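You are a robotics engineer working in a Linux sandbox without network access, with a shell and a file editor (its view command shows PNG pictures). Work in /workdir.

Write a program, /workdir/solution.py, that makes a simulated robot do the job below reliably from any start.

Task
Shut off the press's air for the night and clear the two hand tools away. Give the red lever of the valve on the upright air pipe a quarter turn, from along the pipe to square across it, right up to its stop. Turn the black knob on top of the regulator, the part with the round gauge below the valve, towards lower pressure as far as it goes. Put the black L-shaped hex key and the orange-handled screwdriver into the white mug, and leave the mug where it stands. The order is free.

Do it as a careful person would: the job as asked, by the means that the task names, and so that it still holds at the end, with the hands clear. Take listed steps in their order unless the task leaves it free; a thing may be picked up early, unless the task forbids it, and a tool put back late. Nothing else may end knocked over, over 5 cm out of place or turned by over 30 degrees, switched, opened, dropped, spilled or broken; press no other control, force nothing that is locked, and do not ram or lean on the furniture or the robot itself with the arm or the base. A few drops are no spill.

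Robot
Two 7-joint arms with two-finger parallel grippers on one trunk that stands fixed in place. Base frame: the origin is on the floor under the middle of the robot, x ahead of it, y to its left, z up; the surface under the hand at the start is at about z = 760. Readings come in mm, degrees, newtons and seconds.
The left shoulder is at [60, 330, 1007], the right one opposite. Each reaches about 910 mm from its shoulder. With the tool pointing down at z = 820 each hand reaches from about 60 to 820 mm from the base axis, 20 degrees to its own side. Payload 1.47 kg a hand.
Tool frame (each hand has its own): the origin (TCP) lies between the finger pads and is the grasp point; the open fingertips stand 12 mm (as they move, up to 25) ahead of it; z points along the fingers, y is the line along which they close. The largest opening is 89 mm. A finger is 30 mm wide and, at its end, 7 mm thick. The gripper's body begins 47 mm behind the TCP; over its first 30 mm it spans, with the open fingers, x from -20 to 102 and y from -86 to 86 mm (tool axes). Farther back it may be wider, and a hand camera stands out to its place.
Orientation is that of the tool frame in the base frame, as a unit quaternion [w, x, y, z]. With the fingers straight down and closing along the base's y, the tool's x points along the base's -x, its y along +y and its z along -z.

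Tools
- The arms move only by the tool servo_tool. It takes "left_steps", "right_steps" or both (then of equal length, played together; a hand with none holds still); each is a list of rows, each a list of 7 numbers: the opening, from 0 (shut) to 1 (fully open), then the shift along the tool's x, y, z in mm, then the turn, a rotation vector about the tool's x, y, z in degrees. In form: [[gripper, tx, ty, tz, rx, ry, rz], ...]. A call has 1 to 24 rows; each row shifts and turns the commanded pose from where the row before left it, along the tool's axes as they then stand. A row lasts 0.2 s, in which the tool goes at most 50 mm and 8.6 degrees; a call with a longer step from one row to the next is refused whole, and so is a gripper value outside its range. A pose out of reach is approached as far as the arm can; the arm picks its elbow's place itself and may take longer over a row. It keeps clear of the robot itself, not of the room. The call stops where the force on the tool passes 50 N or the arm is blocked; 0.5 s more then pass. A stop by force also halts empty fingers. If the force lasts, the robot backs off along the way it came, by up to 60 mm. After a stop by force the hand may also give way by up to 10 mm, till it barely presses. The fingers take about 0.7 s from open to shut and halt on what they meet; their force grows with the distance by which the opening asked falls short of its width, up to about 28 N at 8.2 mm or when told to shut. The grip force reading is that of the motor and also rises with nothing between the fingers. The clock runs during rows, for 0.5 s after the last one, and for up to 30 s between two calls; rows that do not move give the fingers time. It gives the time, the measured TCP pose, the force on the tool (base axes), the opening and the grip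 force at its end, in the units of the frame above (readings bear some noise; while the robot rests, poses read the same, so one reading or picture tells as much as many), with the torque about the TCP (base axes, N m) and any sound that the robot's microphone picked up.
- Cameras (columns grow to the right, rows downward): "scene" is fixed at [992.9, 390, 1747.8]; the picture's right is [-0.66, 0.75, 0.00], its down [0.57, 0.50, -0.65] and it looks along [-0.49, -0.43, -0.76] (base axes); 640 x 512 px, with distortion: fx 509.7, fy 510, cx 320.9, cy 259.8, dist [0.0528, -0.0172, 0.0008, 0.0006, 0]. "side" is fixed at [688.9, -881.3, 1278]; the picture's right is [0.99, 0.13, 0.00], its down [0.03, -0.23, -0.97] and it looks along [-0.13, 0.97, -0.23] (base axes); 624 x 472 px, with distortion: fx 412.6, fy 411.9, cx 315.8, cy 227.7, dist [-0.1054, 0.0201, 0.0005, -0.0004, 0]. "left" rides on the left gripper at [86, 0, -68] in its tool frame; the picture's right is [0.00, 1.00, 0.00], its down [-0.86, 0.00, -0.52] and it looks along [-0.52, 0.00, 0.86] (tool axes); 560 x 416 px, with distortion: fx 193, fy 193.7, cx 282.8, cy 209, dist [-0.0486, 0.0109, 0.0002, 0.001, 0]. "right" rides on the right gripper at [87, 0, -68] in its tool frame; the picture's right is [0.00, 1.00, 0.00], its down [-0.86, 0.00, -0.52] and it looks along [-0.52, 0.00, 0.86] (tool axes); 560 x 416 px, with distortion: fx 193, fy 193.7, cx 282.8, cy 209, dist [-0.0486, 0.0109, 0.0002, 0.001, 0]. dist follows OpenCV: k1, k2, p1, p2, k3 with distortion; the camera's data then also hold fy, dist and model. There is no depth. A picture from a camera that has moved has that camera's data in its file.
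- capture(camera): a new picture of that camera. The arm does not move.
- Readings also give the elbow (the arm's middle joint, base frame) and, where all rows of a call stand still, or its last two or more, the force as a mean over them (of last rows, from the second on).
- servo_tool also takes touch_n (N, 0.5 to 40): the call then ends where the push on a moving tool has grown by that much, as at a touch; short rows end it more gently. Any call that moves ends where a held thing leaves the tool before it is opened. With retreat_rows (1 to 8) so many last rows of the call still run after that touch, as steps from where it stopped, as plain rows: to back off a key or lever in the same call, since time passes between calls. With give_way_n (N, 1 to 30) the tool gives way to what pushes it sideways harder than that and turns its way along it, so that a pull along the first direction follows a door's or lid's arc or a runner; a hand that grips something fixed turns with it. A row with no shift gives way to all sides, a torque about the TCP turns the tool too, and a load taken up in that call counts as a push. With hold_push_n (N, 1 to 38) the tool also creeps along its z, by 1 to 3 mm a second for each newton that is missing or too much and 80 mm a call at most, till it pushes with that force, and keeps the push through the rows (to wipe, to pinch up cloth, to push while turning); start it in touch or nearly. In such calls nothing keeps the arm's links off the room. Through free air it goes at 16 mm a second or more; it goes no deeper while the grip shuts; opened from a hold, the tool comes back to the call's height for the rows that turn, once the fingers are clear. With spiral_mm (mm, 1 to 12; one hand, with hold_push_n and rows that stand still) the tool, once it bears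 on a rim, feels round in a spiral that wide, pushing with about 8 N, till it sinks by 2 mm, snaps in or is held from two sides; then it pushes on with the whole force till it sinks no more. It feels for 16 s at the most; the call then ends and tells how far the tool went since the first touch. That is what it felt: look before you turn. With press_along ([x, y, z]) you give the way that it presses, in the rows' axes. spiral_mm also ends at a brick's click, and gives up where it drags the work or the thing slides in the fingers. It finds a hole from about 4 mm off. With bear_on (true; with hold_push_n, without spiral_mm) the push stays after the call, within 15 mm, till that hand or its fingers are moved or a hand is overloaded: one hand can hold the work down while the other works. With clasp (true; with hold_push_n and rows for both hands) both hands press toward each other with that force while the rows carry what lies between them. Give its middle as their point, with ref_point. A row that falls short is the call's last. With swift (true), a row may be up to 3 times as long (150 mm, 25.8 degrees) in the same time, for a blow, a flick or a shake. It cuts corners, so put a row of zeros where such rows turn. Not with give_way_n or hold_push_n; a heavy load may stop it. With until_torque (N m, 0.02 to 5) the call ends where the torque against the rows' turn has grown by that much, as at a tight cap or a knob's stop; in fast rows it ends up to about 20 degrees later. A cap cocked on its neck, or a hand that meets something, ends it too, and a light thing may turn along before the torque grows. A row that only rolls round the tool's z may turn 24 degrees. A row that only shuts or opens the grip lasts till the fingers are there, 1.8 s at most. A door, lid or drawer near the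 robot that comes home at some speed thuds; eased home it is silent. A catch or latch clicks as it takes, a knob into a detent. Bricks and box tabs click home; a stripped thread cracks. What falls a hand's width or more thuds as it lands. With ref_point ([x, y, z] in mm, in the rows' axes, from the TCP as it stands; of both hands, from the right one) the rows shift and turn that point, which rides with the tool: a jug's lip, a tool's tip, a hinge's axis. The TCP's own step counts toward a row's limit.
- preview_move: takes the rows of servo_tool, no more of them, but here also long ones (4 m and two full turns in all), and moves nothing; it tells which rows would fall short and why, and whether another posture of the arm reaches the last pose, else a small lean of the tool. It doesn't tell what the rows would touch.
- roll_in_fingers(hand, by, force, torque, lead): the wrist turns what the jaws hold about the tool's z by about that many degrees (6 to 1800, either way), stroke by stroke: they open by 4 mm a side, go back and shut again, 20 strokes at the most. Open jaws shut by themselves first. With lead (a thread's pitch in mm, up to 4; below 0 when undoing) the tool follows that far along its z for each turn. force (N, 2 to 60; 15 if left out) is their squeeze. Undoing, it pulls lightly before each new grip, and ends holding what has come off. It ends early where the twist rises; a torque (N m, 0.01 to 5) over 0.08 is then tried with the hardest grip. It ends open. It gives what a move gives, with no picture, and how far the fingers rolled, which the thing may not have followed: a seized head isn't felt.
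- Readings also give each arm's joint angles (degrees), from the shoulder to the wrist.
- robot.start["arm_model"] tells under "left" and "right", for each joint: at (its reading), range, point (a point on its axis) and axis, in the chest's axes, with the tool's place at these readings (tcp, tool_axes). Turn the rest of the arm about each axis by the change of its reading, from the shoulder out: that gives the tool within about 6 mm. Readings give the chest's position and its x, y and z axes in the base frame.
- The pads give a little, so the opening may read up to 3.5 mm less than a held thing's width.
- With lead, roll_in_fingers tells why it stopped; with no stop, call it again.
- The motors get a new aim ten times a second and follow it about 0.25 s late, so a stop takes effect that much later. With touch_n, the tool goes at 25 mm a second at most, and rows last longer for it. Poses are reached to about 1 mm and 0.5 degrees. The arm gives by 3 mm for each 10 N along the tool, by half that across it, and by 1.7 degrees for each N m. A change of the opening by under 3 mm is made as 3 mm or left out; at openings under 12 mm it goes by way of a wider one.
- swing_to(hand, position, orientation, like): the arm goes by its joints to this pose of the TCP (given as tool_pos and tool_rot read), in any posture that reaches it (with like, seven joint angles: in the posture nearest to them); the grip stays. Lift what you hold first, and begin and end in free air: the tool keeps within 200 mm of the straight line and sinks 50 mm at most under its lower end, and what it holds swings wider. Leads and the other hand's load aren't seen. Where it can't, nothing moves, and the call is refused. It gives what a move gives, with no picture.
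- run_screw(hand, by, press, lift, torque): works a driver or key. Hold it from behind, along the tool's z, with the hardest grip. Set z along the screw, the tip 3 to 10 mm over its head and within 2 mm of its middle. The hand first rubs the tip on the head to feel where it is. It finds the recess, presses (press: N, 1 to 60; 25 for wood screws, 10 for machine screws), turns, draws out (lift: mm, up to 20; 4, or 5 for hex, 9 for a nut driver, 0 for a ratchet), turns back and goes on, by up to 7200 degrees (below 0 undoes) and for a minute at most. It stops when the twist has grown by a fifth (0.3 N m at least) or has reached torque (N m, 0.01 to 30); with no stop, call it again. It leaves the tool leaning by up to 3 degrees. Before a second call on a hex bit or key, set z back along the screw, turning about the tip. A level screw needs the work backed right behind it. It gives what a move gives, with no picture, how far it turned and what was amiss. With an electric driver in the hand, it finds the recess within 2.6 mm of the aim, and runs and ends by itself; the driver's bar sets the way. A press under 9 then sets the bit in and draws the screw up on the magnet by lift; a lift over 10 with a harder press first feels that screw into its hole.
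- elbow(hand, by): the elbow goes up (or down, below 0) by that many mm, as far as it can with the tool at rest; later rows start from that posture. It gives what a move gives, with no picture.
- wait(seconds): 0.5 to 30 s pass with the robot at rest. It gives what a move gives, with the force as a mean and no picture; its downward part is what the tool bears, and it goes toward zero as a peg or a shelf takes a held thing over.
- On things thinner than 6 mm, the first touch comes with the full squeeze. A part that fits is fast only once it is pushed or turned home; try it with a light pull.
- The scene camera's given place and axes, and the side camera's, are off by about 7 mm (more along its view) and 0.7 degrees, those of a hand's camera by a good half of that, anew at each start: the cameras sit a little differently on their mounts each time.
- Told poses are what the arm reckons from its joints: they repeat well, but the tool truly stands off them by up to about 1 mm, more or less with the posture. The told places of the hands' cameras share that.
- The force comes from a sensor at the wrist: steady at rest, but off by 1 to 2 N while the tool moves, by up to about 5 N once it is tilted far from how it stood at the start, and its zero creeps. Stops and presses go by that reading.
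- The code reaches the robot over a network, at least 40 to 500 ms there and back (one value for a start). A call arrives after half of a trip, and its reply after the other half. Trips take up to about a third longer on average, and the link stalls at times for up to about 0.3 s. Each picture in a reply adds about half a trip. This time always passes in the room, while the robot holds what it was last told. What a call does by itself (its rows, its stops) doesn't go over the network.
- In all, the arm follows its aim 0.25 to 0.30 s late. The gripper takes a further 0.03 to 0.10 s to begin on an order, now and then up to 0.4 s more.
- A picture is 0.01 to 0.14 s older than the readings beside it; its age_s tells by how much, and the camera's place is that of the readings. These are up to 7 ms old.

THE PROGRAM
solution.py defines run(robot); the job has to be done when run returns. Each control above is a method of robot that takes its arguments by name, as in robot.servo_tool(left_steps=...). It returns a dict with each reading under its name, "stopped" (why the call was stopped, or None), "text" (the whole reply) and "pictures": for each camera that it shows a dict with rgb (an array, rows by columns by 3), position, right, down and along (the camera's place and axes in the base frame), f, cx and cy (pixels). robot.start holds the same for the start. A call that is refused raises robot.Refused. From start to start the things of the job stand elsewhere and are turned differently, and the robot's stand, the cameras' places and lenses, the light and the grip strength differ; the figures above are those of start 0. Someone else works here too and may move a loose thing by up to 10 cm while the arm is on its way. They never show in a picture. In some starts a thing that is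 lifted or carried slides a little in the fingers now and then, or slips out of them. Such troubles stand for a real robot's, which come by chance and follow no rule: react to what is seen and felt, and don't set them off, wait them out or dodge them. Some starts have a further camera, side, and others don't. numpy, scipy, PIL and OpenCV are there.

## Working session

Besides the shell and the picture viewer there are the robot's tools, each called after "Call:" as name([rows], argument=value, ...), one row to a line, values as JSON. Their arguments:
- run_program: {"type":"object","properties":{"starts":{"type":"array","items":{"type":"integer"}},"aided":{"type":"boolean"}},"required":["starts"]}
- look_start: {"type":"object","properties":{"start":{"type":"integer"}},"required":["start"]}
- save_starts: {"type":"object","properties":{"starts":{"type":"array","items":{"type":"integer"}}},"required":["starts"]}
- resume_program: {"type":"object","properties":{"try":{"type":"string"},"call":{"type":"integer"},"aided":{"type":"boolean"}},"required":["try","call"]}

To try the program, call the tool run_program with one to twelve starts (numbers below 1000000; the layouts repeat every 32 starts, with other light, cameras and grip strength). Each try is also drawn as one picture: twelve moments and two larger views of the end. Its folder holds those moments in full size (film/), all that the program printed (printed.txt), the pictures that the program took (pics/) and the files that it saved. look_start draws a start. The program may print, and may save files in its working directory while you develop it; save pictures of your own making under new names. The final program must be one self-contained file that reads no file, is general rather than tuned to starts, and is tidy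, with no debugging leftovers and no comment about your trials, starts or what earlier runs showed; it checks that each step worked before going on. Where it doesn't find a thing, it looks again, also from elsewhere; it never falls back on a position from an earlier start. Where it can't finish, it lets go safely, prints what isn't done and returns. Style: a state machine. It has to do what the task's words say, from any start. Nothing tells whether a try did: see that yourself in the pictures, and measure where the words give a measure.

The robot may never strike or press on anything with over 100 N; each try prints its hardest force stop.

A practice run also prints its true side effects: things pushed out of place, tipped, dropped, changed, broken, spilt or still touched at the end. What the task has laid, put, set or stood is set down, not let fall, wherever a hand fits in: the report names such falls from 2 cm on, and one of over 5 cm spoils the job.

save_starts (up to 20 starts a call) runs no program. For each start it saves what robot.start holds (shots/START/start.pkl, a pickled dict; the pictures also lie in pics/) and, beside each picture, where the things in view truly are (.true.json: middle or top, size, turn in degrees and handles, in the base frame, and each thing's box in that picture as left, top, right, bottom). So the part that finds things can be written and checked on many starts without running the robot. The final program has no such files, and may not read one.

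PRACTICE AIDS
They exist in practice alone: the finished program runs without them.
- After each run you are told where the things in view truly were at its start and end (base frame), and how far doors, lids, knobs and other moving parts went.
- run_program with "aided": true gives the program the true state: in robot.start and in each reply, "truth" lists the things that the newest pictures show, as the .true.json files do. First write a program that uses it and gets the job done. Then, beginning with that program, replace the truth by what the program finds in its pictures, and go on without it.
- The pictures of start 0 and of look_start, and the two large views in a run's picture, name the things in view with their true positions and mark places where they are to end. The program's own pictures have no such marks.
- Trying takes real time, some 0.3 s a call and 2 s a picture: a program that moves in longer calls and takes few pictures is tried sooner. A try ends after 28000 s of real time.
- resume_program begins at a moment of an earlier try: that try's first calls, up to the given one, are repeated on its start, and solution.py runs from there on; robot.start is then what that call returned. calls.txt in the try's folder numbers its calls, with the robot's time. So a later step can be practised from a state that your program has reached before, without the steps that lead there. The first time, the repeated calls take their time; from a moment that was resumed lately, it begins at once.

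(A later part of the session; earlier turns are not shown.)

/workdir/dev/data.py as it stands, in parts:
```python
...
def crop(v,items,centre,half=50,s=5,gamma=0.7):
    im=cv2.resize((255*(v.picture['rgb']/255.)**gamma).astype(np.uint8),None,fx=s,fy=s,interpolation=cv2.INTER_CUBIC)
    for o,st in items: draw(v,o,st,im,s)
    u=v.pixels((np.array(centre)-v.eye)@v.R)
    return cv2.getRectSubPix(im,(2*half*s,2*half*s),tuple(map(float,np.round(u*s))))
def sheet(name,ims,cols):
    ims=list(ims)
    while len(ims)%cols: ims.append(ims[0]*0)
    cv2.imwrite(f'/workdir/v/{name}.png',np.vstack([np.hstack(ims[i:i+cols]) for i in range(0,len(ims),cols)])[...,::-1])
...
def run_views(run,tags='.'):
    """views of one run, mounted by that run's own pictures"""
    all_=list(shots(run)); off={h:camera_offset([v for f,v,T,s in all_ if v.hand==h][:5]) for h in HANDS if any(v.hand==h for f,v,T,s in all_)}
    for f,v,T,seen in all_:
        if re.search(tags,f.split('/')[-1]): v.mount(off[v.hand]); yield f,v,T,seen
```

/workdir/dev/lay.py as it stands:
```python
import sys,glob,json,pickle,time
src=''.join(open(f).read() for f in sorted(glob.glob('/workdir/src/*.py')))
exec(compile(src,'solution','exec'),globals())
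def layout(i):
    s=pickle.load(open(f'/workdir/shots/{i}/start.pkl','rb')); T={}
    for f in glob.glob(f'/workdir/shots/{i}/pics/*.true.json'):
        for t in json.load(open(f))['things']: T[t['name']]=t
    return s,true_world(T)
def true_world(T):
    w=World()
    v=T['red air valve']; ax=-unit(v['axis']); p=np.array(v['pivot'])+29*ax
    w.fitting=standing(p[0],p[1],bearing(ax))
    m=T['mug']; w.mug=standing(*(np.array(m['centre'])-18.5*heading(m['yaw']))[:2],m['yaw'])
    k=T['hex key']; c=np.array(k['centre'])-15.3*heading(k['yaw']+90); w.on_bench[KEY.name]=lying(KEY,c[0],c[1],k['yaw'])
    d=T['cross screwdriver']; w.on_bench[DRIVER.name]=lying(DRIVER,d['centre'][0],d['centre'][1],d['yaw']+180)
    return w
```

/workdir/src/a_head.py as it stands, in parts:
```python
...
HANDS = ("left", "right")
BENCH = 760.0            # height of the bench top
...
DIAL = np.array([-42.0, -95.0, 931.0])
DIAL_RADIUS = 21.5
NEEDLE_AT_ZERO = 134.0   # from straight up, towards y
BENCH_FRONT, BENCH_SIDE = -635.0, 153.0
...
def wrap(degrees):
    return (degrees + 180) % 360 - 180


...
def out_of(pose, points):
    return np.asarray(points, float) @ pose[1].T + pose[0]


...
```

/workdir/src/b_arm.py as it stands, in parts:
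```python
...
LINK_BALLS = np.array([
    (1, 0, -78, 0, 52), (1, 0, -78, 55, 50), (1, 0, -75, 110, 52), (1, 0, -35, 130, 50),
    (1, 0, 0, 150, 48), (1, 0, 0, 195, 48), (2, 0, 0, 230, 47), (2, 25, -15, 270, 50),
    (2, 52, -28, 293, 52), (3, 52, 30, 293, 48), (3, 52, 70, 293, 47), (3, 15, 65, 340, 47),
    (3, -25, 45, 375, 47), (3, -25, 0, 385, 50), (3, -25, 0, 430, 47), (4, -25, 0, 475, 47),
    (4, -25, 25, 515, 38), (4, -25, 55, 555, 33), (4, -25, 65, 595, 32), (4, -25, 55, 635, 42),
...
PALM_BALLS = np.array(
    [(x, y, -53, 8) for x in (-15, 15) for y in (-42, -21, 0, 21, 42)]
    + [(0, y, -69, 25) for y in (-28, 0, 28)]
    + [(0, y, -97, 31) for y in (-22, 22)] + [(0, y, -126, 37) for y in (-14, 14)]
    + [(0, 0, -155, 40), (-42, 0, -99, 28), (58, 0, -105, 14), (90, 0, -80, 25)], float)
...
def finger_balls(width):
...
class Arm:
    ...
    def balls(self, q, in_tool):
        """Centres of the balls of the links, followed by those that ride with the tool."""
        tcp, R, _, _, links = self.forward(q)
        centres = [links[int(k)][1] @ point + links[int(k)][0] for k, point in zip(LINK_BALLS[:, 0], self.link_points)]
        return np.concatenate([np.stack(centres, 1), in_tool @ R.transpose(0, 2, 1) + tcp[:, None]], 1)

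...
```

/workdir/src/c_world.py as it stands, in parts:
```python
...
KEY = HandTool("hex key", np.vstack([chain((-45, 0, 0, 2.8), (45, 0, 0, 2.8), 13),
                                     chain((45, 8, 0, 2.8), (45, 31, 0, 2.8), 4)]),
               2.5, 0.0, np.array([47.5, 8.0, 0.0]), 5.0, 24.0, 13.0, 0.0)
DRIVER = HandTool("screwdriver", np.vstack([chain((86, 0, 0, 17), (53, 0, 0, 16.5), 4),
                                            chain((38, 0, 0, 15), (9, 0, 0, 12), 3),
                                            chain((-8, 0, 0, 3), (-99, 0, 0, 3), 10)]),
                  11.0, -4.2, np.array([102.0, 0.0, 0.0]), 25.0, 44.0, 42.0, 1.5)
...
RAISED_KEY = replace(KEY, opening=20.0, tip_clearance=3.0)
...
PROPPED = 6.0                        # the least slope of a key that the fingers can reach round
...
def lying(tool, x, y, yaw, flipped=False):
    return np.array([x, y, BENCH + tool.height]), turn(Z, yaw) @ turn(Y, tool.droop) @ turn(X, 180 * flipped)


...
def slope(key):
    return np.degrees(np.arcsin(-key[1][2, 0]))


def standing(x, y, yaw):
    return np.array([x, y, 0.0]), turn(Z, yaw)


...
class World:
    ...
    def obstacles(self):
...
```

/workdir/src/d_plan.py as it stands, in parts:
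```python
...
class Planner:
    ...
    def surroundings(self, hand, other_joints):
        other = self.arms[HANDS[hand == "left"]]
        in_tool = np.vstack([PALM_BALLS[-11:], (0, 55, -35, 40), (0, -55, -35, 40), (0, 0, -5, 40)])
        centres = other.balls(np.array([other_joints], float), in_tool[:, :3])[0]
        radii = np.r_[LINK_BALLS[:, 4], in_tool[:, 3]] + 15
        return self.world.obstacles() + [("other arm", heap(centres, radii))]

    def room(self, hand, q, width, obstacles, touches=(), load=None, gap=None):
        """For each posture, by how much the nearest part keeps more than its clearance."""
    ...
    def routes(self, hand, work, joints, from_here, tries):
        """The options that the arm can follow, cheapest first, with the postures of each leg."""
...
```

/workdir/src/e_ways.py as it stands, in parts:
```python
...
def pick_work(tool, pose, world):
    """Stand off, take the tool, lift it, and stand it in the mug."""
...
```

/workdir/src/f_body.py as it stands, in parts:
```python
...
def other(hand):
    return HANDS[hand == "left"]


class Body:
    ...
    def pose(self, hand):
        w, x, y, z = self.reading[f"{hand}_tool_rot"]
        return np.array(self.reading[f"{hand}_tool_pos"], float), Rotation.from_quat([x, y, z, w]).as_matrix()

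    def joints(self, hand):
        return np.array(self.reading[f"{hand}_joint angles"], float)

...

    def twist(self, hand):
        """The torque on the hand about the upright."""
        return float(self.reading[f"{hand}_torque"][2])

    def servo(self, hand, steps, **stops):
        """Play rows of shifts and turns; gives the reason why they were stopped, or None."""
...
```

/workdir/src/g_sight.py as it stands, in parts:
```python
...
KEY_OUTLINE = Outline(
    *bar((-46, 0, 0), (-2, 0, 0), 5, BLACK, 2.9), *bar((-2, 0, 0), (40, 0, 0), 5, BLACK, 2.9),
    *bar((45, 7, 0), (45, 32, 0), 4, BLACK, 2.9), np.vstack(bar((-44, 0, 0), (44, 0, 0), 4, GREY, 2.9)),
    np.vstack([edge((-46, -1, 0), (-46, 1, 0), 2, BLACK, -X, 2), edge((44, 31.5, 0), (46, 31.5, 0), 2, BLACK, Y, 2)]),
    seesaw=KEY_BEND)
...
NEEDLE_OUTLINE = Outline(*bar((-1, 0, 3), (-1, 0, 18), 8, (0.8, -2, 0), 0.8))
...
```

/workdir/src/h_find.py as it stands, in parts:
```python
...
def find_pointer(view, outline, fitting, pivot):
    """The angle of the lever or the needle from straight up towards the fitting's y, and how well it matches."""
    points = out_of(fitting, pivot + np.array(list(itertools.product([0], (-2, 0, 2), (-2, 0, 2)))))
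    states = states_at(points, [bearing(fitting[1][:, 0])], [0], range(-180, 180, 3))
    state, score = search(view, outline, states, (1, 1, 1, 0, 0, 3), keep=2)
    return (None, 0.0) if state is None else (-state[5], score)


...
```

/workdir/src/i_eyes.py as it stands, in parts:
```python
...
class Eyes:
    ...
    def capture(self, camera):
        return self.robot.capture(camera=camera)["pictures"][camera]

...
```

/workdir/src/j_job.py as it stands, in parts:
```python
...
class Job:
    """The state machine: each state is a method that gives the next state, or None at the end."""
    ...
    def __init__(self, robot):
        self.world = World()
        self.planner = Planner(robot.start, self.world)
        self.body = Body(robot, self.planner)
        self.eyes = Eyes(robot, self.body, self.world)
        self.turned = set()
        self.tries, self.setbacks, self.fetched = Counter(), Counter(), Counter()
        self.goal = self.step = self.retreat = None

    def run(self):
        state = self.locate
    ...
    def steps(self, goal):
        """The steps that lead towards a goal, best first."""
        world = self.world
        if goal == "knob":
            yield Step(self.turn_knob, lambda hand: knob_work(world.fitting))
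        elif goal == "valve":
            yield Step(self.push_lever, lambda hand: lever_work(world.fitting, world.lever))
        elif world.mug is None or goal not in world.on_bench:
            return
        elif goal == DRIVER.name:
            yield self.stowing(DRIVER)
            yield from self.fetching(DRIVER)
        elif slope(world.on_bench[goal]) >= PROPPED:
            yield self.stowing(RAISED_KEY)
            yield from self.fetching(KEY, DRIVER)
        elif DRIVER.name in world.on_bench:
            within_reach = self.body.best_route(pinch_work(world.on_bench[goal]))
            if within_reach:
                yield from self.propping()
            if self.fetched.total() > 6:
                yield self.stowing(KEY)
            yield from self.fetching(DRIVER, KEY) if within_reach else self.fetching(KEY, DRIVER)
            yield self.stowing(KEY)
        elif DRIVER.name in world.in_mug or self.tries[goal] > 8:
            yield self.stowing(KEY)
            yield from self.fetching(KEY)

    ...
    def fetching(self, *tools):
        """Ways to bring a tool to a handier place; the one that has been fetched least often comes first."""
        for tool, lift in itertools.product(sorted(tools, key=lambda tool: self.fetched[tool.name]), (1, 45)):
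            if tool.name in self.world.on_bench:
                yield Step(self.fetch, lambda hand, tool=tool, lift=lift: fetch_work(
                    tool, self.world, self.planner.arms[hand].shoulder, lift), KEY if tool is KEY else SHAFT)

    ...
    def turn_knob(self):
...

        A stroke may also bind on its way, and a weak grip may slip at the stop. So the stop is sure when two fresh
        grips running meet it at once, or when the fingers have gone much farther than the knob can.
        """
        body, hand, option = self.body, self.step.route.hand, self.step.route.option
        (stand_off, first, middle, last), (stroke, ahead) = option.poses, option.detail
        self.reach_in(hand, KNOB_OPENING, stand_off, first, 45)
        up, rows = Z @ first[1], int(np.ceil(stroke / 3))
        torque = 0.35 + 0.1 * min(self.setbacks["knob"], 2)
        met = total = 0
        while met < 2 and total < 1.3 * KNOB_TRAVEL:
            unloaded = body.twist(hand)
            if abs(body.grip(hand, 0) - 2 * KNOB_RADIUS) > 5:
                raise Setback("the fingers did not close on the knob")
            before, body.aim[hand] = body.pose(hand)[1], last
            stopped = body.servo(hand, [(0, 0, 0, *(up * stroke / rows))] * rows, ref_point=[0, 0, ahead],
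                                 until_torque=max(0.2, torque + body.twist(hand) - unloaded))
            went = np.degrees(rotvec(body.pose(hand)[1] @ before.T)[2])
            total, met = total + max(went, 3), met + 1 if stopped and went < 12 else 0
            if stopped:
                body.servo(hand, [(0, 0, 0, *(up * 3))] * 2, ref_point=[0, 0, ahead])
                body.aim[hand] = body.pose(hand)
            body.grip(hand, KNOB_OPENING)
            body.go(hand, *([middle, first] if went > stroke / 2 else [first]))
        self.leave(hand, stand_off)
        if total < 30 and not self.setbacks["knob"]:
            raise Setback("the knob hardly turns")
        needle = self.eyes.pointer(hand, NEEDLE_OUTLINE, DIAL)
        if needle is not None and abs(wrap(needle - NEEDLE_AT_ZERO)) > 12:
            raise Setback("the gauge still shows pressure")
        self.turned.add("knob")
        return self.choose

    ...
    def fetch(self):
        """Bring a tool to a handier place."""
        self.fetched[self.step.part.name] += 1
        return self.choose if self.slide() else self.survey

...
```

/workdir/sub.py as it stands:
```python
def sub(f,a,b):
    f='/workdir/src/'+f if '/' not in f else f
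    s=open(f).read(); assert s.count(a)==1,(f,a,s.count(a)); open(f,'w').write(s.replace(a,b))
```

```bash
cd /workdir; sed -n 1,60p dev/data.py; ls runs/032_start205 runs/032_start205/pics | head -40; grep -n "def find_pointer" -A22 src/h_find.py; grep -n "NEEDLE_OUTLINE" -B1 -A3 src/g_sight.py src/h_find.py
```

```text
from lay import *
import re,os
def shots(pattern='0[12]*',tags='.'):
    """(file, view, truth, names seen) of hand pictures with open fingers"""
    for f in sorted(glob.glob(f'/workdir/runs/{pattern}/*.pkl')):
        if not re.search(tags,f.split('/')[-1]): continue
        x=pickle.load(open(f,'rb'))
        if len(x)!=4 or x[0]['rgb'].shape!=(416,560,3): continue
        c,rd,T,seen=x
        h=min(HANDS,key=lambda h:np.linalg.norm(np.array(rd[h+'_tool_pos'])-c['position']))
        if rd[h+'_width']<87: continue
        w,x,y,z=rd[h+'_tool_rot']
        v=View(c,(np.array(rd[h+'_tool_pos']),Rotation.from_quat([x,y,z,w]).as_matrix())); v.hand=h
        yield f[14:-4],v,T,seen
def key_of(f,v): return int(f.split('start')[1].split('/')[0]),v.hand
def offsets(): return pickle.load(open('/workdir/dev/offsets.pkl','rb'))
def draw(v,outline,state,im=None,s=2,col=(0,255,0)):
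    if im is None: im=cv2.resize(np.ascontiguousarray(v.picture['rgb']),None,fx=s,fy=s,interpolation=cv2.INTER_CUBIC)
    p=outline.pose(np.asarray(state,float)); ray=outline.place-into(p,v.eye); n=unit(np.cross(outline.tangent,ray)); n*=np.where((n*outline.out).sum(1,keepdims=True)<0,-1,1)
    ok=(ray*outline.facing).sum(1)<=0
    for u in v.pixels((out_of(p,outline.place+n*outline.radius[:,None])-v.eye)@v.R)[ok]:
        cv2.circle(im,tuple(np.round((u+0.5)*s-0.5).astype(int)),1,col,-1)
    return im
np.set_printoptions(precision=2,suppress=True,linewidth=200)
def true_state(T,what):
    if what=='key':
        k=T['hex key']; off=np.array(k['centre'])-k['handles'][0]; side=heading(k['yaw']+90)
        fl=off@side<0; c=np.array(k['centre'])-15.3*side*(-1 if fl else 1)
        sl=np.degrees(np.arcsin(np.clip((k['foot_top_z'][1]-k['foot_top_z'][0]-5)/95,0,1)))
        if sl<3: sl=0
        c=c-(45*(1-np.cos(np.radians(sl))))*heading(k['yaw'])*0
        return np.array([c[0],c[1],BENCH+2.5,k['yaw'],sl,180*fl])
    if what=='driver':
        d=T['cross screwdriver']; return np.array([d['centre'][0],d['centre'][1],BENCH+DRIVER.height,d['yaw']+180,DRIVER.droop,0])
    w=true_world(T)
    if what=='mug': return np.array([*w.mug[0],bearing(w.mug[1][:,0]),0,0])
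    return np.array([*w.fitting[0],bearing(w.fitting[1][:,0]),0,0])
def crop(v,items,centre,half=50,s=5,gamma=0.7):
    im=cv2.resize((255*(v.picture['rgb']/255.)**gamma).astype(np.uint8),None,fx=s,fy=s,interpolation=cv2.INTER_CUBIC)
    for o,st in items: draw(v,o,st,im,s)
    u=v.pixels((np.array(centre)-v.eye)@v.R)
    return cv2.getRectSubPix(im,(2*half*s,2*half*s),tuple(map(float,np.round(u*s))))
def sheet(name,ims,cols):
    ims=list(ims)
    while len(ims)%cols: ims.append(ims[0]*0)
    cv2.imwrite(f'/workdir/v/{name}.png',np.vstack([np.hstack(ims[i:i+cols]) for i in range(0,len(ims),cols)])[...,::-1])
def mounted(pattern='0[12]*',tags='.'):
    O=offsets()
    for f,v,T,seen in shots(pattern,tags):
        v.mount(O[key_of(f,v)]); yield f,v,T,seen
def run_views(run,tags='.'):
    """views of one run, mounted by that run's own pictures"""
    all_=list(shots(run)); off={h:camera_offset([v for f,v,T,s in all_ if v.hand==h][:5]) for h in HANDS if any(v.hand==h for f,v,T,s in all_)}
    for f,v,T,seen in all_:
        if re.search(tags,f.split('/')[-1]): v.mount(off[v.hand]); yield f,v,T,seen
runs/032_start205:
01_locate.pkl
02_locate.pkl
03_locate.pkl
04_locate.pkl
05_approach.pkl
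06_turn_knob.pkl
calls.txt
film
film.png
pics
printed.txt
solution.py

runs/032_start205/pics:
000_left.json
000_left.png
000_right.json
000_right.png
000_scene.json
000_scene.png
000_side.json
000_side.png
018_right.json
018_right.png
021_right.json
021_right.png
032_left.json
032_left.png
035_left.json
035_left.png
053_right.json
053_right.png
105_right.json
105_right.png
99:def find_pointer(view, outline, fitting, pivot):
100-    """The angle of the lever or the needle from straight up towards the fitting's y, and how well it matches."""
101-    points = out_of(fitting, pivot + np.array(list(itertools.product([0], (-2, 0, 2), (-2, 0, 2)))))
102-    states = states_at(points, [bearing(fitting[1][:, 0])], [0], range(-180, 180, 3))
103-    state, score = search(view, outline, states, (1, 1, 1, 0, 0, 3), keep=2)
104-    return (None, 0.0) if state is None else (-state[5], score)
105-
106-
107-def find_handle(view, mug):
108-    states = states_at(mug[None], range(0, 360, 3), [0], [0])
109-    return states[match([view], HANDLE_OUTLINE, states, 3, 0.25).argmax(), 3]
110-
111-
112-def orange_in_mug(view, mug):
113-    """From above: the share of the mug's mouth in which the screwdriver's orange shows."""
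114-    x, y = np.mgrid[-32:33, -32:33]
115-    colours, shown = view.colours_at(mug + np.stack([x, y, np.full(x.shape, MUG_RIM)], -1))
116-    return np.mean((shown & (colours[..., 0] - colours[..., 2] > 0.6))[np.hypot(x, y) < MUG_INNER - 3])
117-
118-
119-def streak_in_mug(view, mug):
120-    """From above: the bearing of the darkest narrow streak across the mug's inner wall, and how dark it is."""
121-    yaws = np.arange(0, 360, 2)
src/g_sight.py-80-               edge((0, -6, SLEEVE[1] - 3), (0, 6, SLEEVE[1] - 3), 3, RED, Z, 3)]))
src/g_sight.py:81:NEEDLE_OUTLINE = Outline(*bar((-1, 0, 3), (-1, 0, 18), 8, (0.8, -2, 0), 0.8))
src/g_sight.py-82-BENCH_EDGE = edge((-620, BENCH_SIDE, BENCH), (-60, BENCH_SIDE, BENCH), 16, ORANGE, Y)
src/g_sight.py-83-
src/g_sight.py-84-
```

```bash
cd /workdir/dev; export OMP_NUM_THREADS=1; cat > nd.py <<'EOF'
from data import *
ims=[]
for run in ('032_start205','032_start123','032_start126','032_start207','032_start150','032_start122'):
    for f,v,T,seen in run_views(run,'approach|turn_knob'):
        fit=true_world(T).fitting
        a,s=find_pointer(v,NEEDLE_OUTLINE,fit,DIAL)
        print(f,None if a is None else round(a,1),round(float(s),2))
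        ims.append(crop(v,[],out_of(fit,DIAL+[0,0,15]),half=50,s=3))
sheet('nd',ims,4)
EOF
python nd.py
```

```text
032_start205/05_approach -2.7 0.95
032_start205/06_turn_knob 132.1 0.96
032_start123/05_approach 3.3 0.95
032_start123/06_turn_knob 130.1 0.89
032_start126/06_approach 181.1 0.86
032_start126/07_turn_knob 130.9 0.76
032_start207/06_approach -0.9 0.75
032_start207/07_turn_knob 131.3 0.74
032_start150/05_approach -0.9 0.94
032_start150/06_turn_knob 131.4 0.92
032_start122/06_approach 3.0 0.92
032_start122/07_turn_knob 133.8 0.9
```

View /workdir/v/nd.png

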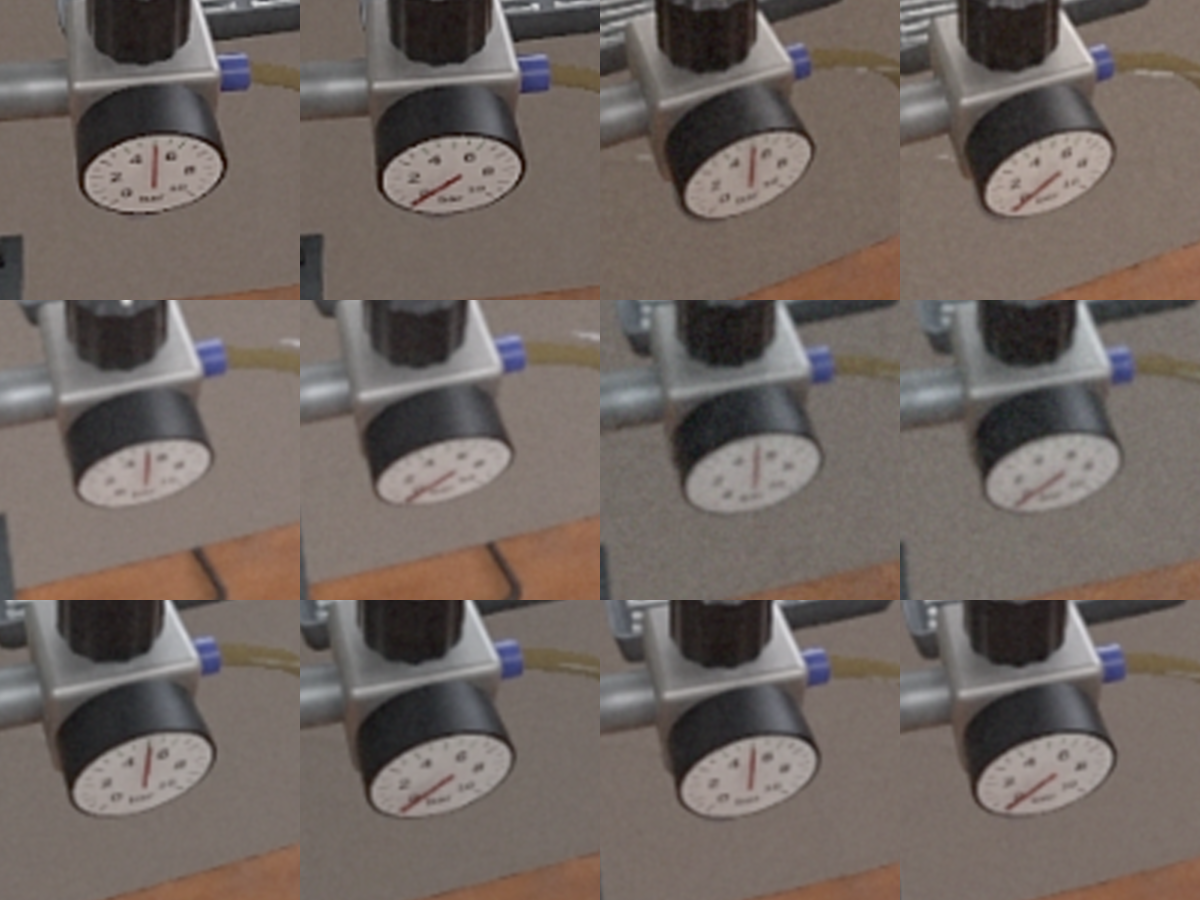

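```bash
cd /workdir; python - <<'EOF'
from sub import sub
sub('f_body.py', '''    def twist(self, hand):
        """The torque on the hand about the upright."""
        return float(self.reading[f"{hand}_torque"][2])

''', '')
sub('j_job.py', '''        torque = 0.35 + 0.1 * min(self.setbacks["knob"], 2)
''', '''        torque = 0.3 + 0.1 * min(self.setbacks["knob"], 2)
''')
sub('j_job.py', '''            unloaded = body.twist(hand)
''', '')
sub('j_job.py', '''[(0, 0, 0, *(up * stroke / rows))] * rows, ref_point=[0, 0, ahead],
                                 until_torque=max(0.2, torque + body.twist(hand) - unloaded))
''', '''[(0, 0, 0, *(up * stroke / rows))] * rows,
                                 ref_point=[0, 0, ahead], until_torque=torque)
''')
sub('j_job.py', 'stopped and went < 12 else 0', 'stopped and went < 15 else 0')
sub('j_job.py', 'abs(wrap(needle - NEEDLE_AT_ZERO)) > 12', 'abs(wrap(needle - NEEDLE_AT_ZERO)) > 8')
sub('a_head.py', 'NEEDLE_AT_ZERO = 134.0', 'NEEDLE_AT_ZERO = 132.0')
EOF
cat dev/sim.py; cat dev/lay.py; grep -vE "^\s+#[0-9]+ t=|picture|camera_offset|find " runs/029_start185/printed.txt | cut -c1-170 | sed -n 120,175p
```

```text
"""Play the planner's steps without the robot: sim.py fixed|random first last"""
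from lay import *
mode=sys.argv[1]; ids=range(int(sys.argv[2]),int(sys.argv[3])) if len(sys.argv)==4 else [int(a) for a in sys.argv[3:]]
def scatter(w,rng):
    w.on_bench.clear()
    for tool in (DRIVER,KEY):
        while True:
            p=out_of(w.fitting,(rng.uniform(-600,-30),rng.uniform(-420,110),0))
            pose=lying(tool,p[0],p[1],rng.uniform(0,360),tool is KEY and rng.random()<0.3); b=load_of(tool,pose); q=into(w.fitting,b[:,:3])
            if q[:,0].min()>-625 and q[:,1].max()<145 and q[:,0].max()<20 and min((d(b[:,:3])-b[:,3]).min() for n,d in w.obstacles() if n!='bench')>8: break
        w.on_bench[tool.name]=pose
for i in ids:
    s,w0=layout(i%32)
    class R: start=s
    job=Job(R); w=job.world; w.fitting,w.mug,w.lever=w0.fitting,w0.mug,90; w.on_bench.update(w0.on_bench); job.turned={'knob','valve'}
    if mode=='random': scatter(w,np.random.default_rng(i))
    pos=lambda n: f'({w.on_bench[n][0][0]:.0f},{w.on_bench[n][0][1]:.0f})'
    line=f'{i:3d} pipe {w.fitting[0][:2].round()} mug {w.mug[0][:2].round()} k{pos(KEY.name)} d{pos(DRIVER.name)}:'; t=time.time(); n=0
    job.TRIES={KEY.name:8,DRIVER.name:5}
    while True:
        nxt=job.choose()
        if nxt==job.finish: break
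        if nxt==job.survey: line+=' STUCK'; continue
        st=job.step; o=st.route.option; n+=1
        if st.state==job.stow:
            h=heading(bearing(o.poses[4][1][:,2])); w.in_mug[st.part.name]=(4*h,33*h+88*Z); del w.on_bench[st.part.name]
            line+=f' {"FLAT" if st.part is KEY else "stow"}-{st.route.hand[0]}'
        else:
            w.on_bench[st.part.name]=o.detail
            if st.state==job.fetch: job.fetched[st.part.name]+=1
            line+=f' prop-{st.route.hand[0]}' if len(o.poses)==9 else f' f{st.part.name[0]}-{st.route.hand[0]}{pos(st.part.name)}'
    print(line,f'n={n}',f'{time.time()-t:.0f}s','FAILED' if job.open_goals() else '',flush=True)
import sys,glob,json,pickle,time
src=''.join(open(f).read() for f in sorted(glob.glob('/workdir/src/*.py')))
exec(compile(src,'solution','exec'),globals())
def layout(i):
    s=pickle.load(open(f'/workdir/shots/{i}/start.pkl','rb')); T={}
    for f in glob.glob(f'/workdir/shots/{i}/pics/*.true.json'):
        for t in json.load(open(f))['things']: T[t['name']]=t
    return s,true_world(T)
def true_world(T):
    w=World()
    v=T['red air valve']; ax=-unit(v['axis']); p=np.array(v['pivot'])+29*ax
    w.fitting=standing(p[0],p[1],bearing(ax))
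    m=T['mug']; w.mug=standing(*(np.array(m['centre'])-18.5*heading(m['yaw']))[:2],m['yaw'])
    k=T['hex key']; c=np.array(k['centre'])-15.3*heading(k['yaw']+90); w.on_bench[KEY.name]=lying(KEY,c[0],c[1],k['yaw'])
    d=T['cross screwdriver']; w.on_bench[DRIVER.name]=lying(DRIVER,d['centre'][0],d['centre'][1],d['yaw']+180)
    return w
#265 t=510 cpu=165 APPROACH hex key fetch hex key right n7 cost 2.3
   noted screwdriver [ 630.4 -218.3 -151.6   -4.2] err [ 0.4 -3.3 -2.6  0. ]
   noted hex key [ 665.7 -196.2  128.6   13.2] err [-0.2 -0.8 -0.4 -0.9]
#268 t=544 cpu=167 FETCH hex key fetch hex key right n7 cost 1.6
        true hex key [656.0, -202.0, 776.0] 131.0 19
        true hex key [547.0, -181.0, 776.0] 130.0 17
        true hex key [549.0, -184.0, 762.0] 130.0 0
   noted screwdriver [ 632.4 -219.5 -153.    -4.2] err [ 2.4 -4.5 -3.   0. ]
   noted hex key [ 560.4 -173.9  129.7   -0. ] err [-0.4  0.2 -0.3  0. ]
#279 t=562 cpu=168 CHOOSE 
#279 t=562 cpu=172 APPROACH hex key prop hex key right n9 cost 1.6
   noted screwdriver [ 633.4 -220.2 -155.8   -4.2] err [ 3.4 -5.2 -5.8  0. ]
   noted hex key [ 561.  -173.6  129.8   -0. ] err [ 0.3  0.6 -0.2  0. ]
#282 t=570 cpu=173 PROP hex key prop hex key right n9 cost 1.2
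        true hex key [673.0, -197.0, 772.0] 129.0 11
   noted screwdriver [ 631.6 -220.1 -151.8   -4.2] err [ 1.6 -5.1 -1.8  0. ]
   noted hex key [ 685.1 -188.   129.1   11.2] err [ 0.2 -0.6  0.1 -0.9]
#293 t=589 cpu=174 CHOOSE 
#293 t=589 cpu=176 APPROACH hex key stow hex key right n6 cost 5.4
   noted screwdriver [ 630.2 -216.  -152.2   -4.2] err [ 0.2 -1.  -2.2  0. ]
   noted hex key [ 684.2 -185.6  129.2   11.6] err [-0.7  1.8  0.2 -0.5]
#297 t=596 cpu=178 STOW hex key stow hex key right n6 cost 5.2
        true hex key [674.0, -194.0, 776.0] 126.0 22
        true hex key [673.0, -193.0, 897.0] 126.0 22
        true hex key [334.0, -72.0, 928.0] 88.0 79
   bared_bench [0.0]
        true hex key [333.0, -72.0, 830.0] 89.0 79
        true hex key [334.0, -78.0, 814.0] 78.0 80
   noted mug [332.6 -65.5 -30.   -0. ] err [ 0.3 -0.3  2.   0. ]
   orange_in_mug [0.0]
   streak_in_mug [290, 0.7300000190734863]
#312 t=624 cpu=178 CHOOSE 
#312 t=624 cpu=183 APPROACH screwdriver stow screwdriver right n6 cost 7.1
   noted screwdriver [ 628.9 -217.8 -152.3   -4.2] err [-1.1 -2.8 -2.3  0. ]
#315 t=634 cpu=184 STOW screwdriver stow screwdriver right n6 cost 6.6
        true cross screwdriver [630.0, -215.0, 896.0] 30.0 43
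        true cross screwdriver [396.0, -82.0, 966.0] 88.0 70
        true cross screwdriver [340.0, -54.0, 982.0] -118.0 91
   bared_bench [0.01]
        true cross screwdriver [344.0, -56.0, 882.0] -119.0 91
        true cross screwdriver [348.0, -61.0, 868.0] -72.0 95
   noted mug [334.6 -64.2 -33.   -0. ] err [ 2.3  1.  -1.   0. ]
   orange_in_mug [0.15]
#333 t=670 cpu=185 CHOOSE 
#333 t=670 cpu=185 FINISH 
Done.
                                                                                                                                                                          
```

```bash
cd /workdir; cat src/b_arm.py
```

```text
# ---------------------------------------------------------------- the robot's shape

# Balls that wrap the left arm stretched upward: link, place from the shoulder, radius.
LINK_BALLS = np.array([
    (1, 0, -78, 0, 52), (1, 0, -78, 55, 50), (1, 0, -75, 110, 52), (1, 0, -35, 130, 50),
    (1, 0, 0, 150, 48), (1, 0, 0, 195, 48), (2, 0, 0, 230, 47), (2, 25, -15, 270, 50),
    (2, 52, -28, 293, 52), (3, 52, 30, 293, 48), (3, 52, 70, 293, 47), (3, 15, 65, 340, 47),
    (3, -25, 45, 375, 47), (3, -25, 0, 385, 50), (3, -25, 0, 430, 47), (4, -25, 0, 475, 47),
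    (4, -25, 25, 515, 38), (4, -25, 55, 555, 33), (4, -25, 65, 595, 32), (4, -25, 55, 635, 42),
    (5, -25, -15, 635, 47), (5, -25, 20, 635, 45), (5, -65, -10, 640, 50), (5, -101, 0, 620, 42),
    (5, -101, 0, 665, 45), (5, -101, 0, 705, 40)], float)
UPPER_ARM = int(np.sum(LINK_BALLS[:, 0] <= 2))
PALM_BALLS = np.array(
    [(x, y, -53, 8) for x in (-15, 15) for y in (-42, -21, 0, 21, 42)]
    + [(0, y, -69, 25) for y in (-28, 0, 28)]
    + [(0, y, -97, 31) for y in (-22, 22)] + [(0, y, -126, 37) for y in (-14, 14)]
    + [(0, 0, -155, 40), (-42, 0, -99, 28), (58, 0, -105, 14), (90, 0, -80, 25)], float)
CAMERA_AT = np.array([86.5, 0.0, -68.0])
CAMERA_TILT = 31.2


def tip_reach(width):
    """How far the fingertips stand ahead of the TCP; they swing on a parallel linkage."""
    return np.sqrt(55.0 ** 2 - (width / 2 - 9) ** 2) - 30.0


def finger_balls(width):
    tip, inner = tip_reach(width), width / 2
    one = [(x, inner + 3.5, tip - 3.5, 3.5) for x in (-11.5, 0, 11.5)]
    one += [(x, inner + 6, tip - back, 6) for x in (-9, 9) for back in (14, 24, 34)]
    one += [(x, inner + 10, tip - 46, 11) for x in (-4, 4)]
    one += chain((0, inner + 20, tip - 48, 8), (0, 47 + 0.35 * width, -40 - 0.3 * width, 8), 3).tolist()
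    one = np.array(one)
    return np.vstack([one, one * (1, -1, 1, 1)])


def tip_corners(width):
    return np.array([(x, y, tip_reach(width)) for x in (-15, 15) for y in (-width / 2 - 7, width / 2 + 7)])


class Arm:
    """Kinematics of one arm, for many postures at once."""

    def __init__(self, start, hand):
        model = start["arm_model"][hand]
        chest = (np.array(start["chest position"]), np.array(start["chest axes"]).T)
        self.limits = np.array(model["range"], float)
        self.mirror = 1.0 if hand == "left" else -1.0
        self._describe(out_of(chest, model["point"]), unit(model["axis"]) @ chest[1].T,
                       out_of(chest, model["tcp"]), chest[1] @ np.array(model["tool_axes"]).T)
        tcp, R, points, lines, _ = self.forward(-np.array([model["at"]]))
        self._describe(points[0], lines[0], tcp[0], Rotation.from_matrix(R[0]).as_matrix())
        self.shoulder = self.points[0]
        self.link_points = self.shoulder + LINK_BALLS[:, 1:4] * (1, self.mirror, 1)
        self.parked = np.array([-35.0, -25.0, 0.0, 80.0, 0.0, 122.0, 0.0])

    def _describe(self, points, lines, tcp, R):
        self.points, self.lines, self.tcp, self.tool = points, lines, tcp, R
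        self.skew = np.array([np.cross(np.eye(3), line) for line in lines])

    def forward(self, q):
        """The tool's pose, each joint's place and axis, and each link's displacement."""
        sin, cos = np.sin(np.radians(q))[..., None, None], np.cos(np.radians(q))[..., None, None]
        R, t = np.broadcast_to(np.eye(3), (len(q), 3, 3)), np.zeros((len(q), 3))
        points, lines, links = [], [], []
        for i, (point, line, skew) in enumerate(zip(self.points, self.lines, self.skew)):
            points.append(R @ point + t)
            lines.append(R @ line)
            R = R @ (np.eye(3) + sin[:, i] * skew + (1 - cos[:, i]) * (skew @ skew))
            t = points[-1] - R @ point
            links.append((t, R))
        return R @ self.tcp + t, R @ self.tool, np.stack(points, 1), np.stack(lines, 1), links

    def pose(self, q):
        tcp, R = self.forward(np.array([q], float))[:2]
        return tcp[0], R[0]

    def settle(self, q, points, turns, rounds, damping):
        """Least joint motion towards the poses, as the servo does it; also what is still missing."""
        for left in range(rounds, -1, -1):
            tcp, R, places, lines, _ = self.forward(q)
            E = turns @ R.transpose(0, 2, 1)
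            sine = np.stack([E[:, 2, 1] - E[:, 1, 2], E[:, 0, 2] - E[:, 2, 0], E[:, 1, 0] - E[:, 0, 1]], 1) / 2
            angle = np.arctan2(np.linalg.norm(sine, axis=1), (np.trace(E, axis1=1, axis2=2) - 1) / 2)
            error = np.hstack([(points - tcp) / 200, unit(sine) * angle[:, None]])
            if not left:
                return q, 200 * np.linalg.norm(error, axis=1)
            Jt = np.concatenate([np.cross(lines, tcp[:, None] - places) / 200, lines], 2)
            J = Jt.transpose(0, 2, 1)
            step = (Jt @ np.linalg.solve(J @ Jt + damping * np.eye(6), error[..., None]))[..., 0]
            step *= np.minimum(1, 0.5 / (np.abs(step).max(1, keepdims=True) + 1e-9))
            q = np.clip(q + np.degrees(step), self.limits[:, 0], self.limits[:, 1])

    def reaches(self, points, turns):
        """Whether the wrist can be near enough to the shoulder for these poses."""
        offset = points - 247 * turns[..., 2] - self.shoulder
        along = (offset * turns[..., 2]).sum(-1)
        return np.hypot(along, np.sqrt((offset ** 2).sum(-1) - along ** 2) - 76) < 650

    def easy(self, q):
        """Whether the postures keep away from the joints' ends and from the stretched elbow."""
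        low = np.maximum(self.limits[:, 0] + 14, (-161, -100, -161, 27, -161, -80, -161))
        high = np.minimum(self.limits[:, 1] - 14, (161, 100, 161, 158, 161, 150, 161))
        return np.all((q >= low) & (q <= high), axis=-1)

    def guesses(self, points, rng):
        """Random elbow-up postures that face the points."""
        count = len(points)
        offset = points - self.shoulder
        swivel = rng.normal(0, 30, count)
        facing = -self.mirror * np.degrees(np.arctan2(offset[:, 1], offset[:, 0]))
        return np.column_stack([facing - swivel, rng.uniform(5, 55, count), swivel, rng.uniform(60, 110, count),
                                rng.uniform(-130, 130, count), rng.uniform(-40, 90, count),
                                rng.uniform(-130, 130, count)])

    def balls(self, q, in_tool):
        """Centres of the balls of the links, followed by those that ride with the tool."""
        tcp, R, _, _, links = self.forward(q)
        centres = [links[int(k)][1] @ point + links[int(k)][0] for k, point in zip(LINK_BALLS[:, 0], self.link_points)]
        return np.concatenate([np.stack(centres, 1), in_tool @ R.transpose(0, 2, 1) + tcp[:, None]], 1)

    def apart(self, a, b):
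        """The farthest that any part from the elbow on lies from itself in two postures."""
        centres = self.balls(np.array([a, b], float), PALM_BALLS[:, :3])[:, UPPER_ARM:]
        return np.linalg.norm(centres[0] - centres[1], axis=1).max()
```

```bash
cd /workdir/dev; export OMP_NUM_THREADS=1; cat > t185.py <<'EOF'
from lay import *
s,w0=layout(185%32)
class R: start=s
job=Job(R); w=job.world; w.fitting,w.lever=w0.fitting,90; w.mug=standing(334.7,-63.9,-33)
w.on_bench[DRIVER.name]=lying(DRIVER,630.5,-220,-148.2)
for (x,y,yaw,sl) in ((666.4,-194.3,118.4,13.1),(664.3,-193.8,135.9,12.8),(685.1,-188,129.1,11.2)):
    key=KEY_OUTLINE.pose(np.array([x,y,BENCH+2.5,yaw,sl,0])); w.on_bench[KEY.name]=key
    work=pick_work(RAISED_KEY,key,w); P=job.planner
    for hand in HANDS:
        obs=P.surroundings(hand,P.arms[other(hand)].parked); C=Counter(); n=0; t=time.time()
        for route,paths in P.routes(hand,work,P.arms[hand].parked,False,6):
            n+=1
            if n%5: continue
            bad=None
            if P.room(hand,route.joints[:1],work.legs[0].width,obs,gap=P.SWING_GAP)[0]<0: bad='swing'
            for k in sorted(paths,key=lambda k:abs(k-work.hardest)):
                if bad: break
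                leg=work.legs[k]
                for o in obs:
                    if P.room(hand,paths[k],leg.width,[o],leg.touches,route.option.load if leg.loaded else None).min()+leg.slack<0: bad=(k,o[0]); break
            C[bad]+=1
        print(x,y,hand,len(work.options),n,dict(C),round(time.time()-t))
EOF
python t185.py
```

```text
666.4 -194.3 left 540 0 {} 0
666.4 -194.3 right 540 718 {(4, 'mug'): 81, (4, 'robot'): 2, (3, 'robot'): 10, (5, 'mug'): 50} 7
664.3 -193.8 left 540 0 {} 0
664.3 -193.8 right 540 547 {(3, 'robot'): 11, (4, 'mug'): 73, (4, 'robot'): 2, (5, 'mug'): 21, (5, 'robot'): 2} 4
685.1 -188 left 540 0 {} 0
685.1 -188 right 540 452 {(4, 'mug'): 41, (3, 'robot'): 9, (4, 'robot'): 2, (5, 'mug'): 24, None: 12, (5, 'robot'): 2} 6
```

```bash
cd /workdir; python - <<'EOF'
from sub import sub
sub('j_job.py', '''        elif DRIVER.name in world.on_bench:
            within_reach''', '''        elif DRIVER.name in world.on_bench:
            if self.bad_prop:
                yield from self.fetching(DRIVER)
            within_reach''')
sub('j_job.py', '''        """Bring a tool to a handier place."""
        self.fetched[self.step.part.name] += 1
''', '''        """Bring a tool to a handier place. If that takes the key off the shaft, the screwdriver lies badly."""
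        part = self.step.part
        self.fetched[part.name] += 1
        self.bad_prop = part is KEY and (self.bad_prop or slope(self.world.on_bench[KEY.name]) >= PROPPED)
''')
sub('j_job.py', '''        self.goal = self.step = self.retreat = None
''', '''        self.goal = self.step = self.retreat = None
        self.bad_prop = False
''')
EOF
grep -A14 "^#111 t=172 cpu=15 APPROACH" runs/029_start185/printed.txt | cut -c1-200; grep -nE "^12[0-9] |^13[0-5] " runs/029_start185/calls.txt; grep -c . runs/029_start185/calls.txt
```

```text
#111 t=172 cpu=15 APPROACH hex key fetch screwdriver right n7 cost 5.7
   picture 10 right
   find screwdriver 0.95 [ 816. -189.  233.]
   noted screwdriver [ 816.  -189.2 -127.2   -4.2] err [-0.  -0.2 -0.2  0. ]
   find hex key 0.96 [632. -73. 109.]
   noted hex key [631.8 -73.2 109.5  -0. ] err [-3.7  1.8  0.5  0. ]
#118 t=188 cpu=16 FETCH hex key fetch screwdriver right n7 cost 5.2
     #119 t=192 r n1 [806.5, -202.0, 843.7] F [-0.4, 0.3, -0.1] w 25.7   
     #120 t=194 r n2 [821.4, -183.7, 819.0] F [-0.2, 0.1, 0.0] w 25.7   
     #121 t=196 r n1 [830.3, -172.1, 802.3] F [-1.1, 0.4, 0.6] w 25.7  stopped in row 1 (right hand): the force on the tool changed by as much as  
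Setback in 'fetch': the fingers met something on their way in.
#121 t=196 cpu=16 RECOVER 
     #122 t=197 r n4 [799.4, -211.6, 863.6] F [0.0, 0.1, -0.5] w 25.7   
#122 t=197 cpu=16 SURVEY 
   picture 11 left
120:120 193.5 s servo_tool
121:121 195.5 s servo_tool
122:122 196.9 s servo_tool
123:123 199.6 s swing_to
124:124 202.0 s swing_to
125:125 203.8 s swing_to
126:126 205.3 s swing_to
127:127 205.5 s capture
128:128 207.7 s swing_to
129:129 209.2 s swing_to
130:130 209.4 s capture
131:131 214.8 s swing_to
132:132 216.6 s swing_to
133:133 218.9 s swing_to
134:134 220.4 s swing_to
135:135 221.7 s servo_tool
335
```

```bash
cd /workdir; cat > solution.py <<'EOF'
import pickle
def run(robot):
    r = robot.start
    print({k: v for k, v in r.items() if k.startswith('right')})
    pickle.dump({k: v for k, v in r.items() if k not in ('pictures',)}, open('state.pkl', 'wb'))
    for c in ('right', 'scene', 'side'):
        try:
            robot.capture(camera=c)
        except Exception as e:
            print(c, e)
    r = robot.servo_tool(right_steps=[[26/89,0,0,2,0,0,0]])
    print(r['right_tool_pos'], r['right_ft_force'], r['right_torque'], r['right_width'])
    r = robot.servo_tool(right_steps=[[26/89,0,0,2,0,0,0]])
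    print(r['right_tool_pos'], r['right_ft_force'], r['right_torque'], r['right_width'])
    r = robot.servo_tool(right_steps=[[26/89,0,0,2,0,0,0]])
    print(r['right_tool_pos'], r['right_ft_force'], r['right_torque'], r['right_width'])
    print(' '*3000)
EOF
```

```text
(no output)
```

Call:
resume_program(try="029_start185", call=121, aided=true)

```text
start 185: the program ran to its end; ended at 199 s after 6 calls; force stops 0; side effects: none; picture: runs/033_start185/film.png
truly, at the start (base frame, mm): red air valve middle [871.0, 0.0, 1179.0], turned to 0.0 degrees (shut 90.0, open 0.0); pressure knob middle [900.0, -95.0, 971.0], turned to 200.0 degrees (shut 0.0, open 320.0); hex key middle [621.0, -80.0, 762.0], turned 109.0 degrees; mug middle [348.0, -75.0, 807.0], turned -32.0 degrees; cross screwdriver middle [816.0, -189.0, 775.0], turned 53.0 degrees
truly, at the end (base frame, mm): red air valve middle [871.0, 54.0, 1125.0], turned to 90.0 degrees (shut 90.0, open 0.0); pressure knob middle [900.0, -95.0, 971.0], turned to -0.0 degrees (shut 0.0, open 320.0); hex key middle [621.0, -80.0, 762.0], turned 109.0 degrees; mug middle [348.0, -75.0, 807.0], turned -32.0 degrees; cross screwdriver middle [816.0, -189.0, 775.0], turned 53.0 degrees; white spring guide middle [1093.0, -179.0, 768.0], turned 97.0 degrees; white spring guide middle [1089.0, -106.0, 768.0], turned -89.0 degrees; white spring guide middle [1096.0, -246.0, 768.0], turned 92.0 degrees; white spring guide middle [1108.0, -174.0, 768.0], turned 90.0 degrees; white spring guide middle [1104.0, -103.0, 768.0], turned -87.0 degrees; white spring guide middle [1111.0, -244.0, 768.0], turned -84.0 degrees; white spring guide middle [1123.0, -176.0, 768.0], turned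 -86.0 degrees; white spring guide middle [1119.0, -105.0, 768.0], turned -86.0 degrees; white spring guide middle [1126.0, -249.0, 768.0], turned 92.0 degrees; white spring guide middle [1137.0, -172.0, 768.0], turned -88.0 degrees; white spring guide middle [1134.0, -103.0, 768.0], turned -92.0 degrees
truly, parts that move: red air valve turns from 90 (shut) to 0 (open) degrees: 0 at the start, 0 to 90 on the way, 90 at the end; pressure knob turns from 0 (shut) to 320 (open) degrees: 200 at the start, -0 to 200 on the way, -0 at the end
```

```bash
cd /workdir; d=$(ls -d runs/033*); cut -c1-900 $d/printed.txt | head; ls $d/pics | tail -8
```

```text
{'right_tool_pos': [830.5, -172.0, 802.1], 'right_tool_rot': [-0.144, 0.846, 0.421, 0.292], 'right_ft_force': [-1.1, 0.4, 0.6], 'right_torque': [-0.04, -0.06, -0.04], 'right_width': 25.7, 'right_finger_force': 0.3, 'right_joint angles': [9.4, 62.1, -5.3, 59.2, 50.3, 40.9, -78.9], 'right_elbow': [340.0, -287.9, 1098.0], "right joints allow a turn about the tool's z of": [260.0, -130.0]}
[829.9, -172.8, 800.4] [-2.7, -1.1, 1.0] [0.0, -0.13, -0.17] 25.7
[830.6, -171.8, 800.2] [-5.6, -1.8, 2.6] [-0.08, -0.33, -0.38] 25.7
[831.1, -171.6, 799.8] [-8.6, -1.5, 4.1] [-0.18, -0.51, -0.58] 25.7
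                                                                                                                                                                                                                                                                                                                                                                                                                                                                                                                                                                                                                                                                                                                                                                                                                                                                                                                                    
150_right.json
150_right.png
151_scene.json
151_scene.png
152_side.json
152_side.png
```

```bash
cd /workdir; python - <<'EOF'
import cv2,numpy as np,json
d='runs/033_start185/pics/'
ims=[]
for n in ('150_right','151_scene','152_side'):
    im=cv2.imread(d+n+'.png'); c=json.load(open(d+n+'.json'))
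    p=np.array([830,-172,802.])-c['position']; u=c['cx']+c['f']*(p@c['right'])/(p@c['along']); v=c['cy']+c['f']*(p@c['down'])/(p@c['along'])
    s=2 if 'right' in n else 5
    big=cv2.resize(im,None,fx=s,fy=s,interpolation=cv2.INTER_CUBIC)
    ims.append(cv2.getRectSubPix(big,(700,700),(float(u*s),float(v*s)-100)))
cv2.imwrite('v/t.png',np.hstack(ims))
EOF
cd dev; cat > t2.py <<'EOF'
from lay import *
s,w=layout(185%32); w.lever=90
P=Planner(s,w); arm=P.arms['right']; q=np.array([[9.4, 62.1, -5.3, 59.2, 50.3, 40.9, -78.9]])
in_tool=np.vstack([PALM_BALLS,finger_balls(26)]); c=arm.balls(q,in_tool[:,:3]); rad=np.r_[LINK_BALLS[:,4],in_tool[:,3]]
for n,d in w.obstacles():
    g=(d(c)-rad)[0]; i=g.argmin()
    if g[i]<40: print(n,g[i].round(1),i-len(LINK_BALLS),c[0,i].round(),in_tool[i-len(LINK_BALLS)])
print(arm.pose(q[0]))
EOF
python t2.py
```

```text
bench 14.4 35 [ 820. -159.  778.] [-11.5        -16.5         21.35435261   3.5       ]
robot -35.9 -26 [  47. -253. 1007.] [11.5        16.5        21.35435261  3.5       ]
regulator 14.1 20 [ 844. -155.  920.] [ 90.   0. -80.  25.]
hose 7.2 34 [ 857. -230.  840.] [  0.   56.1 -47.8   8. ]
screwdriver 5.8 35 [ 820. -159.  778.] [-11.5        -16.5         21.35435261   3.5       ]
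(array([ 830.66754834, -172.4782863 ,  801.81980488]), array([[ 0.47499568,  0.79668519,  0.37372705],
       [ 0.62866271, -0.60438944,  0.48938396],
       [ 0.61576163,  0.00249299, -0.78792858]]))
```

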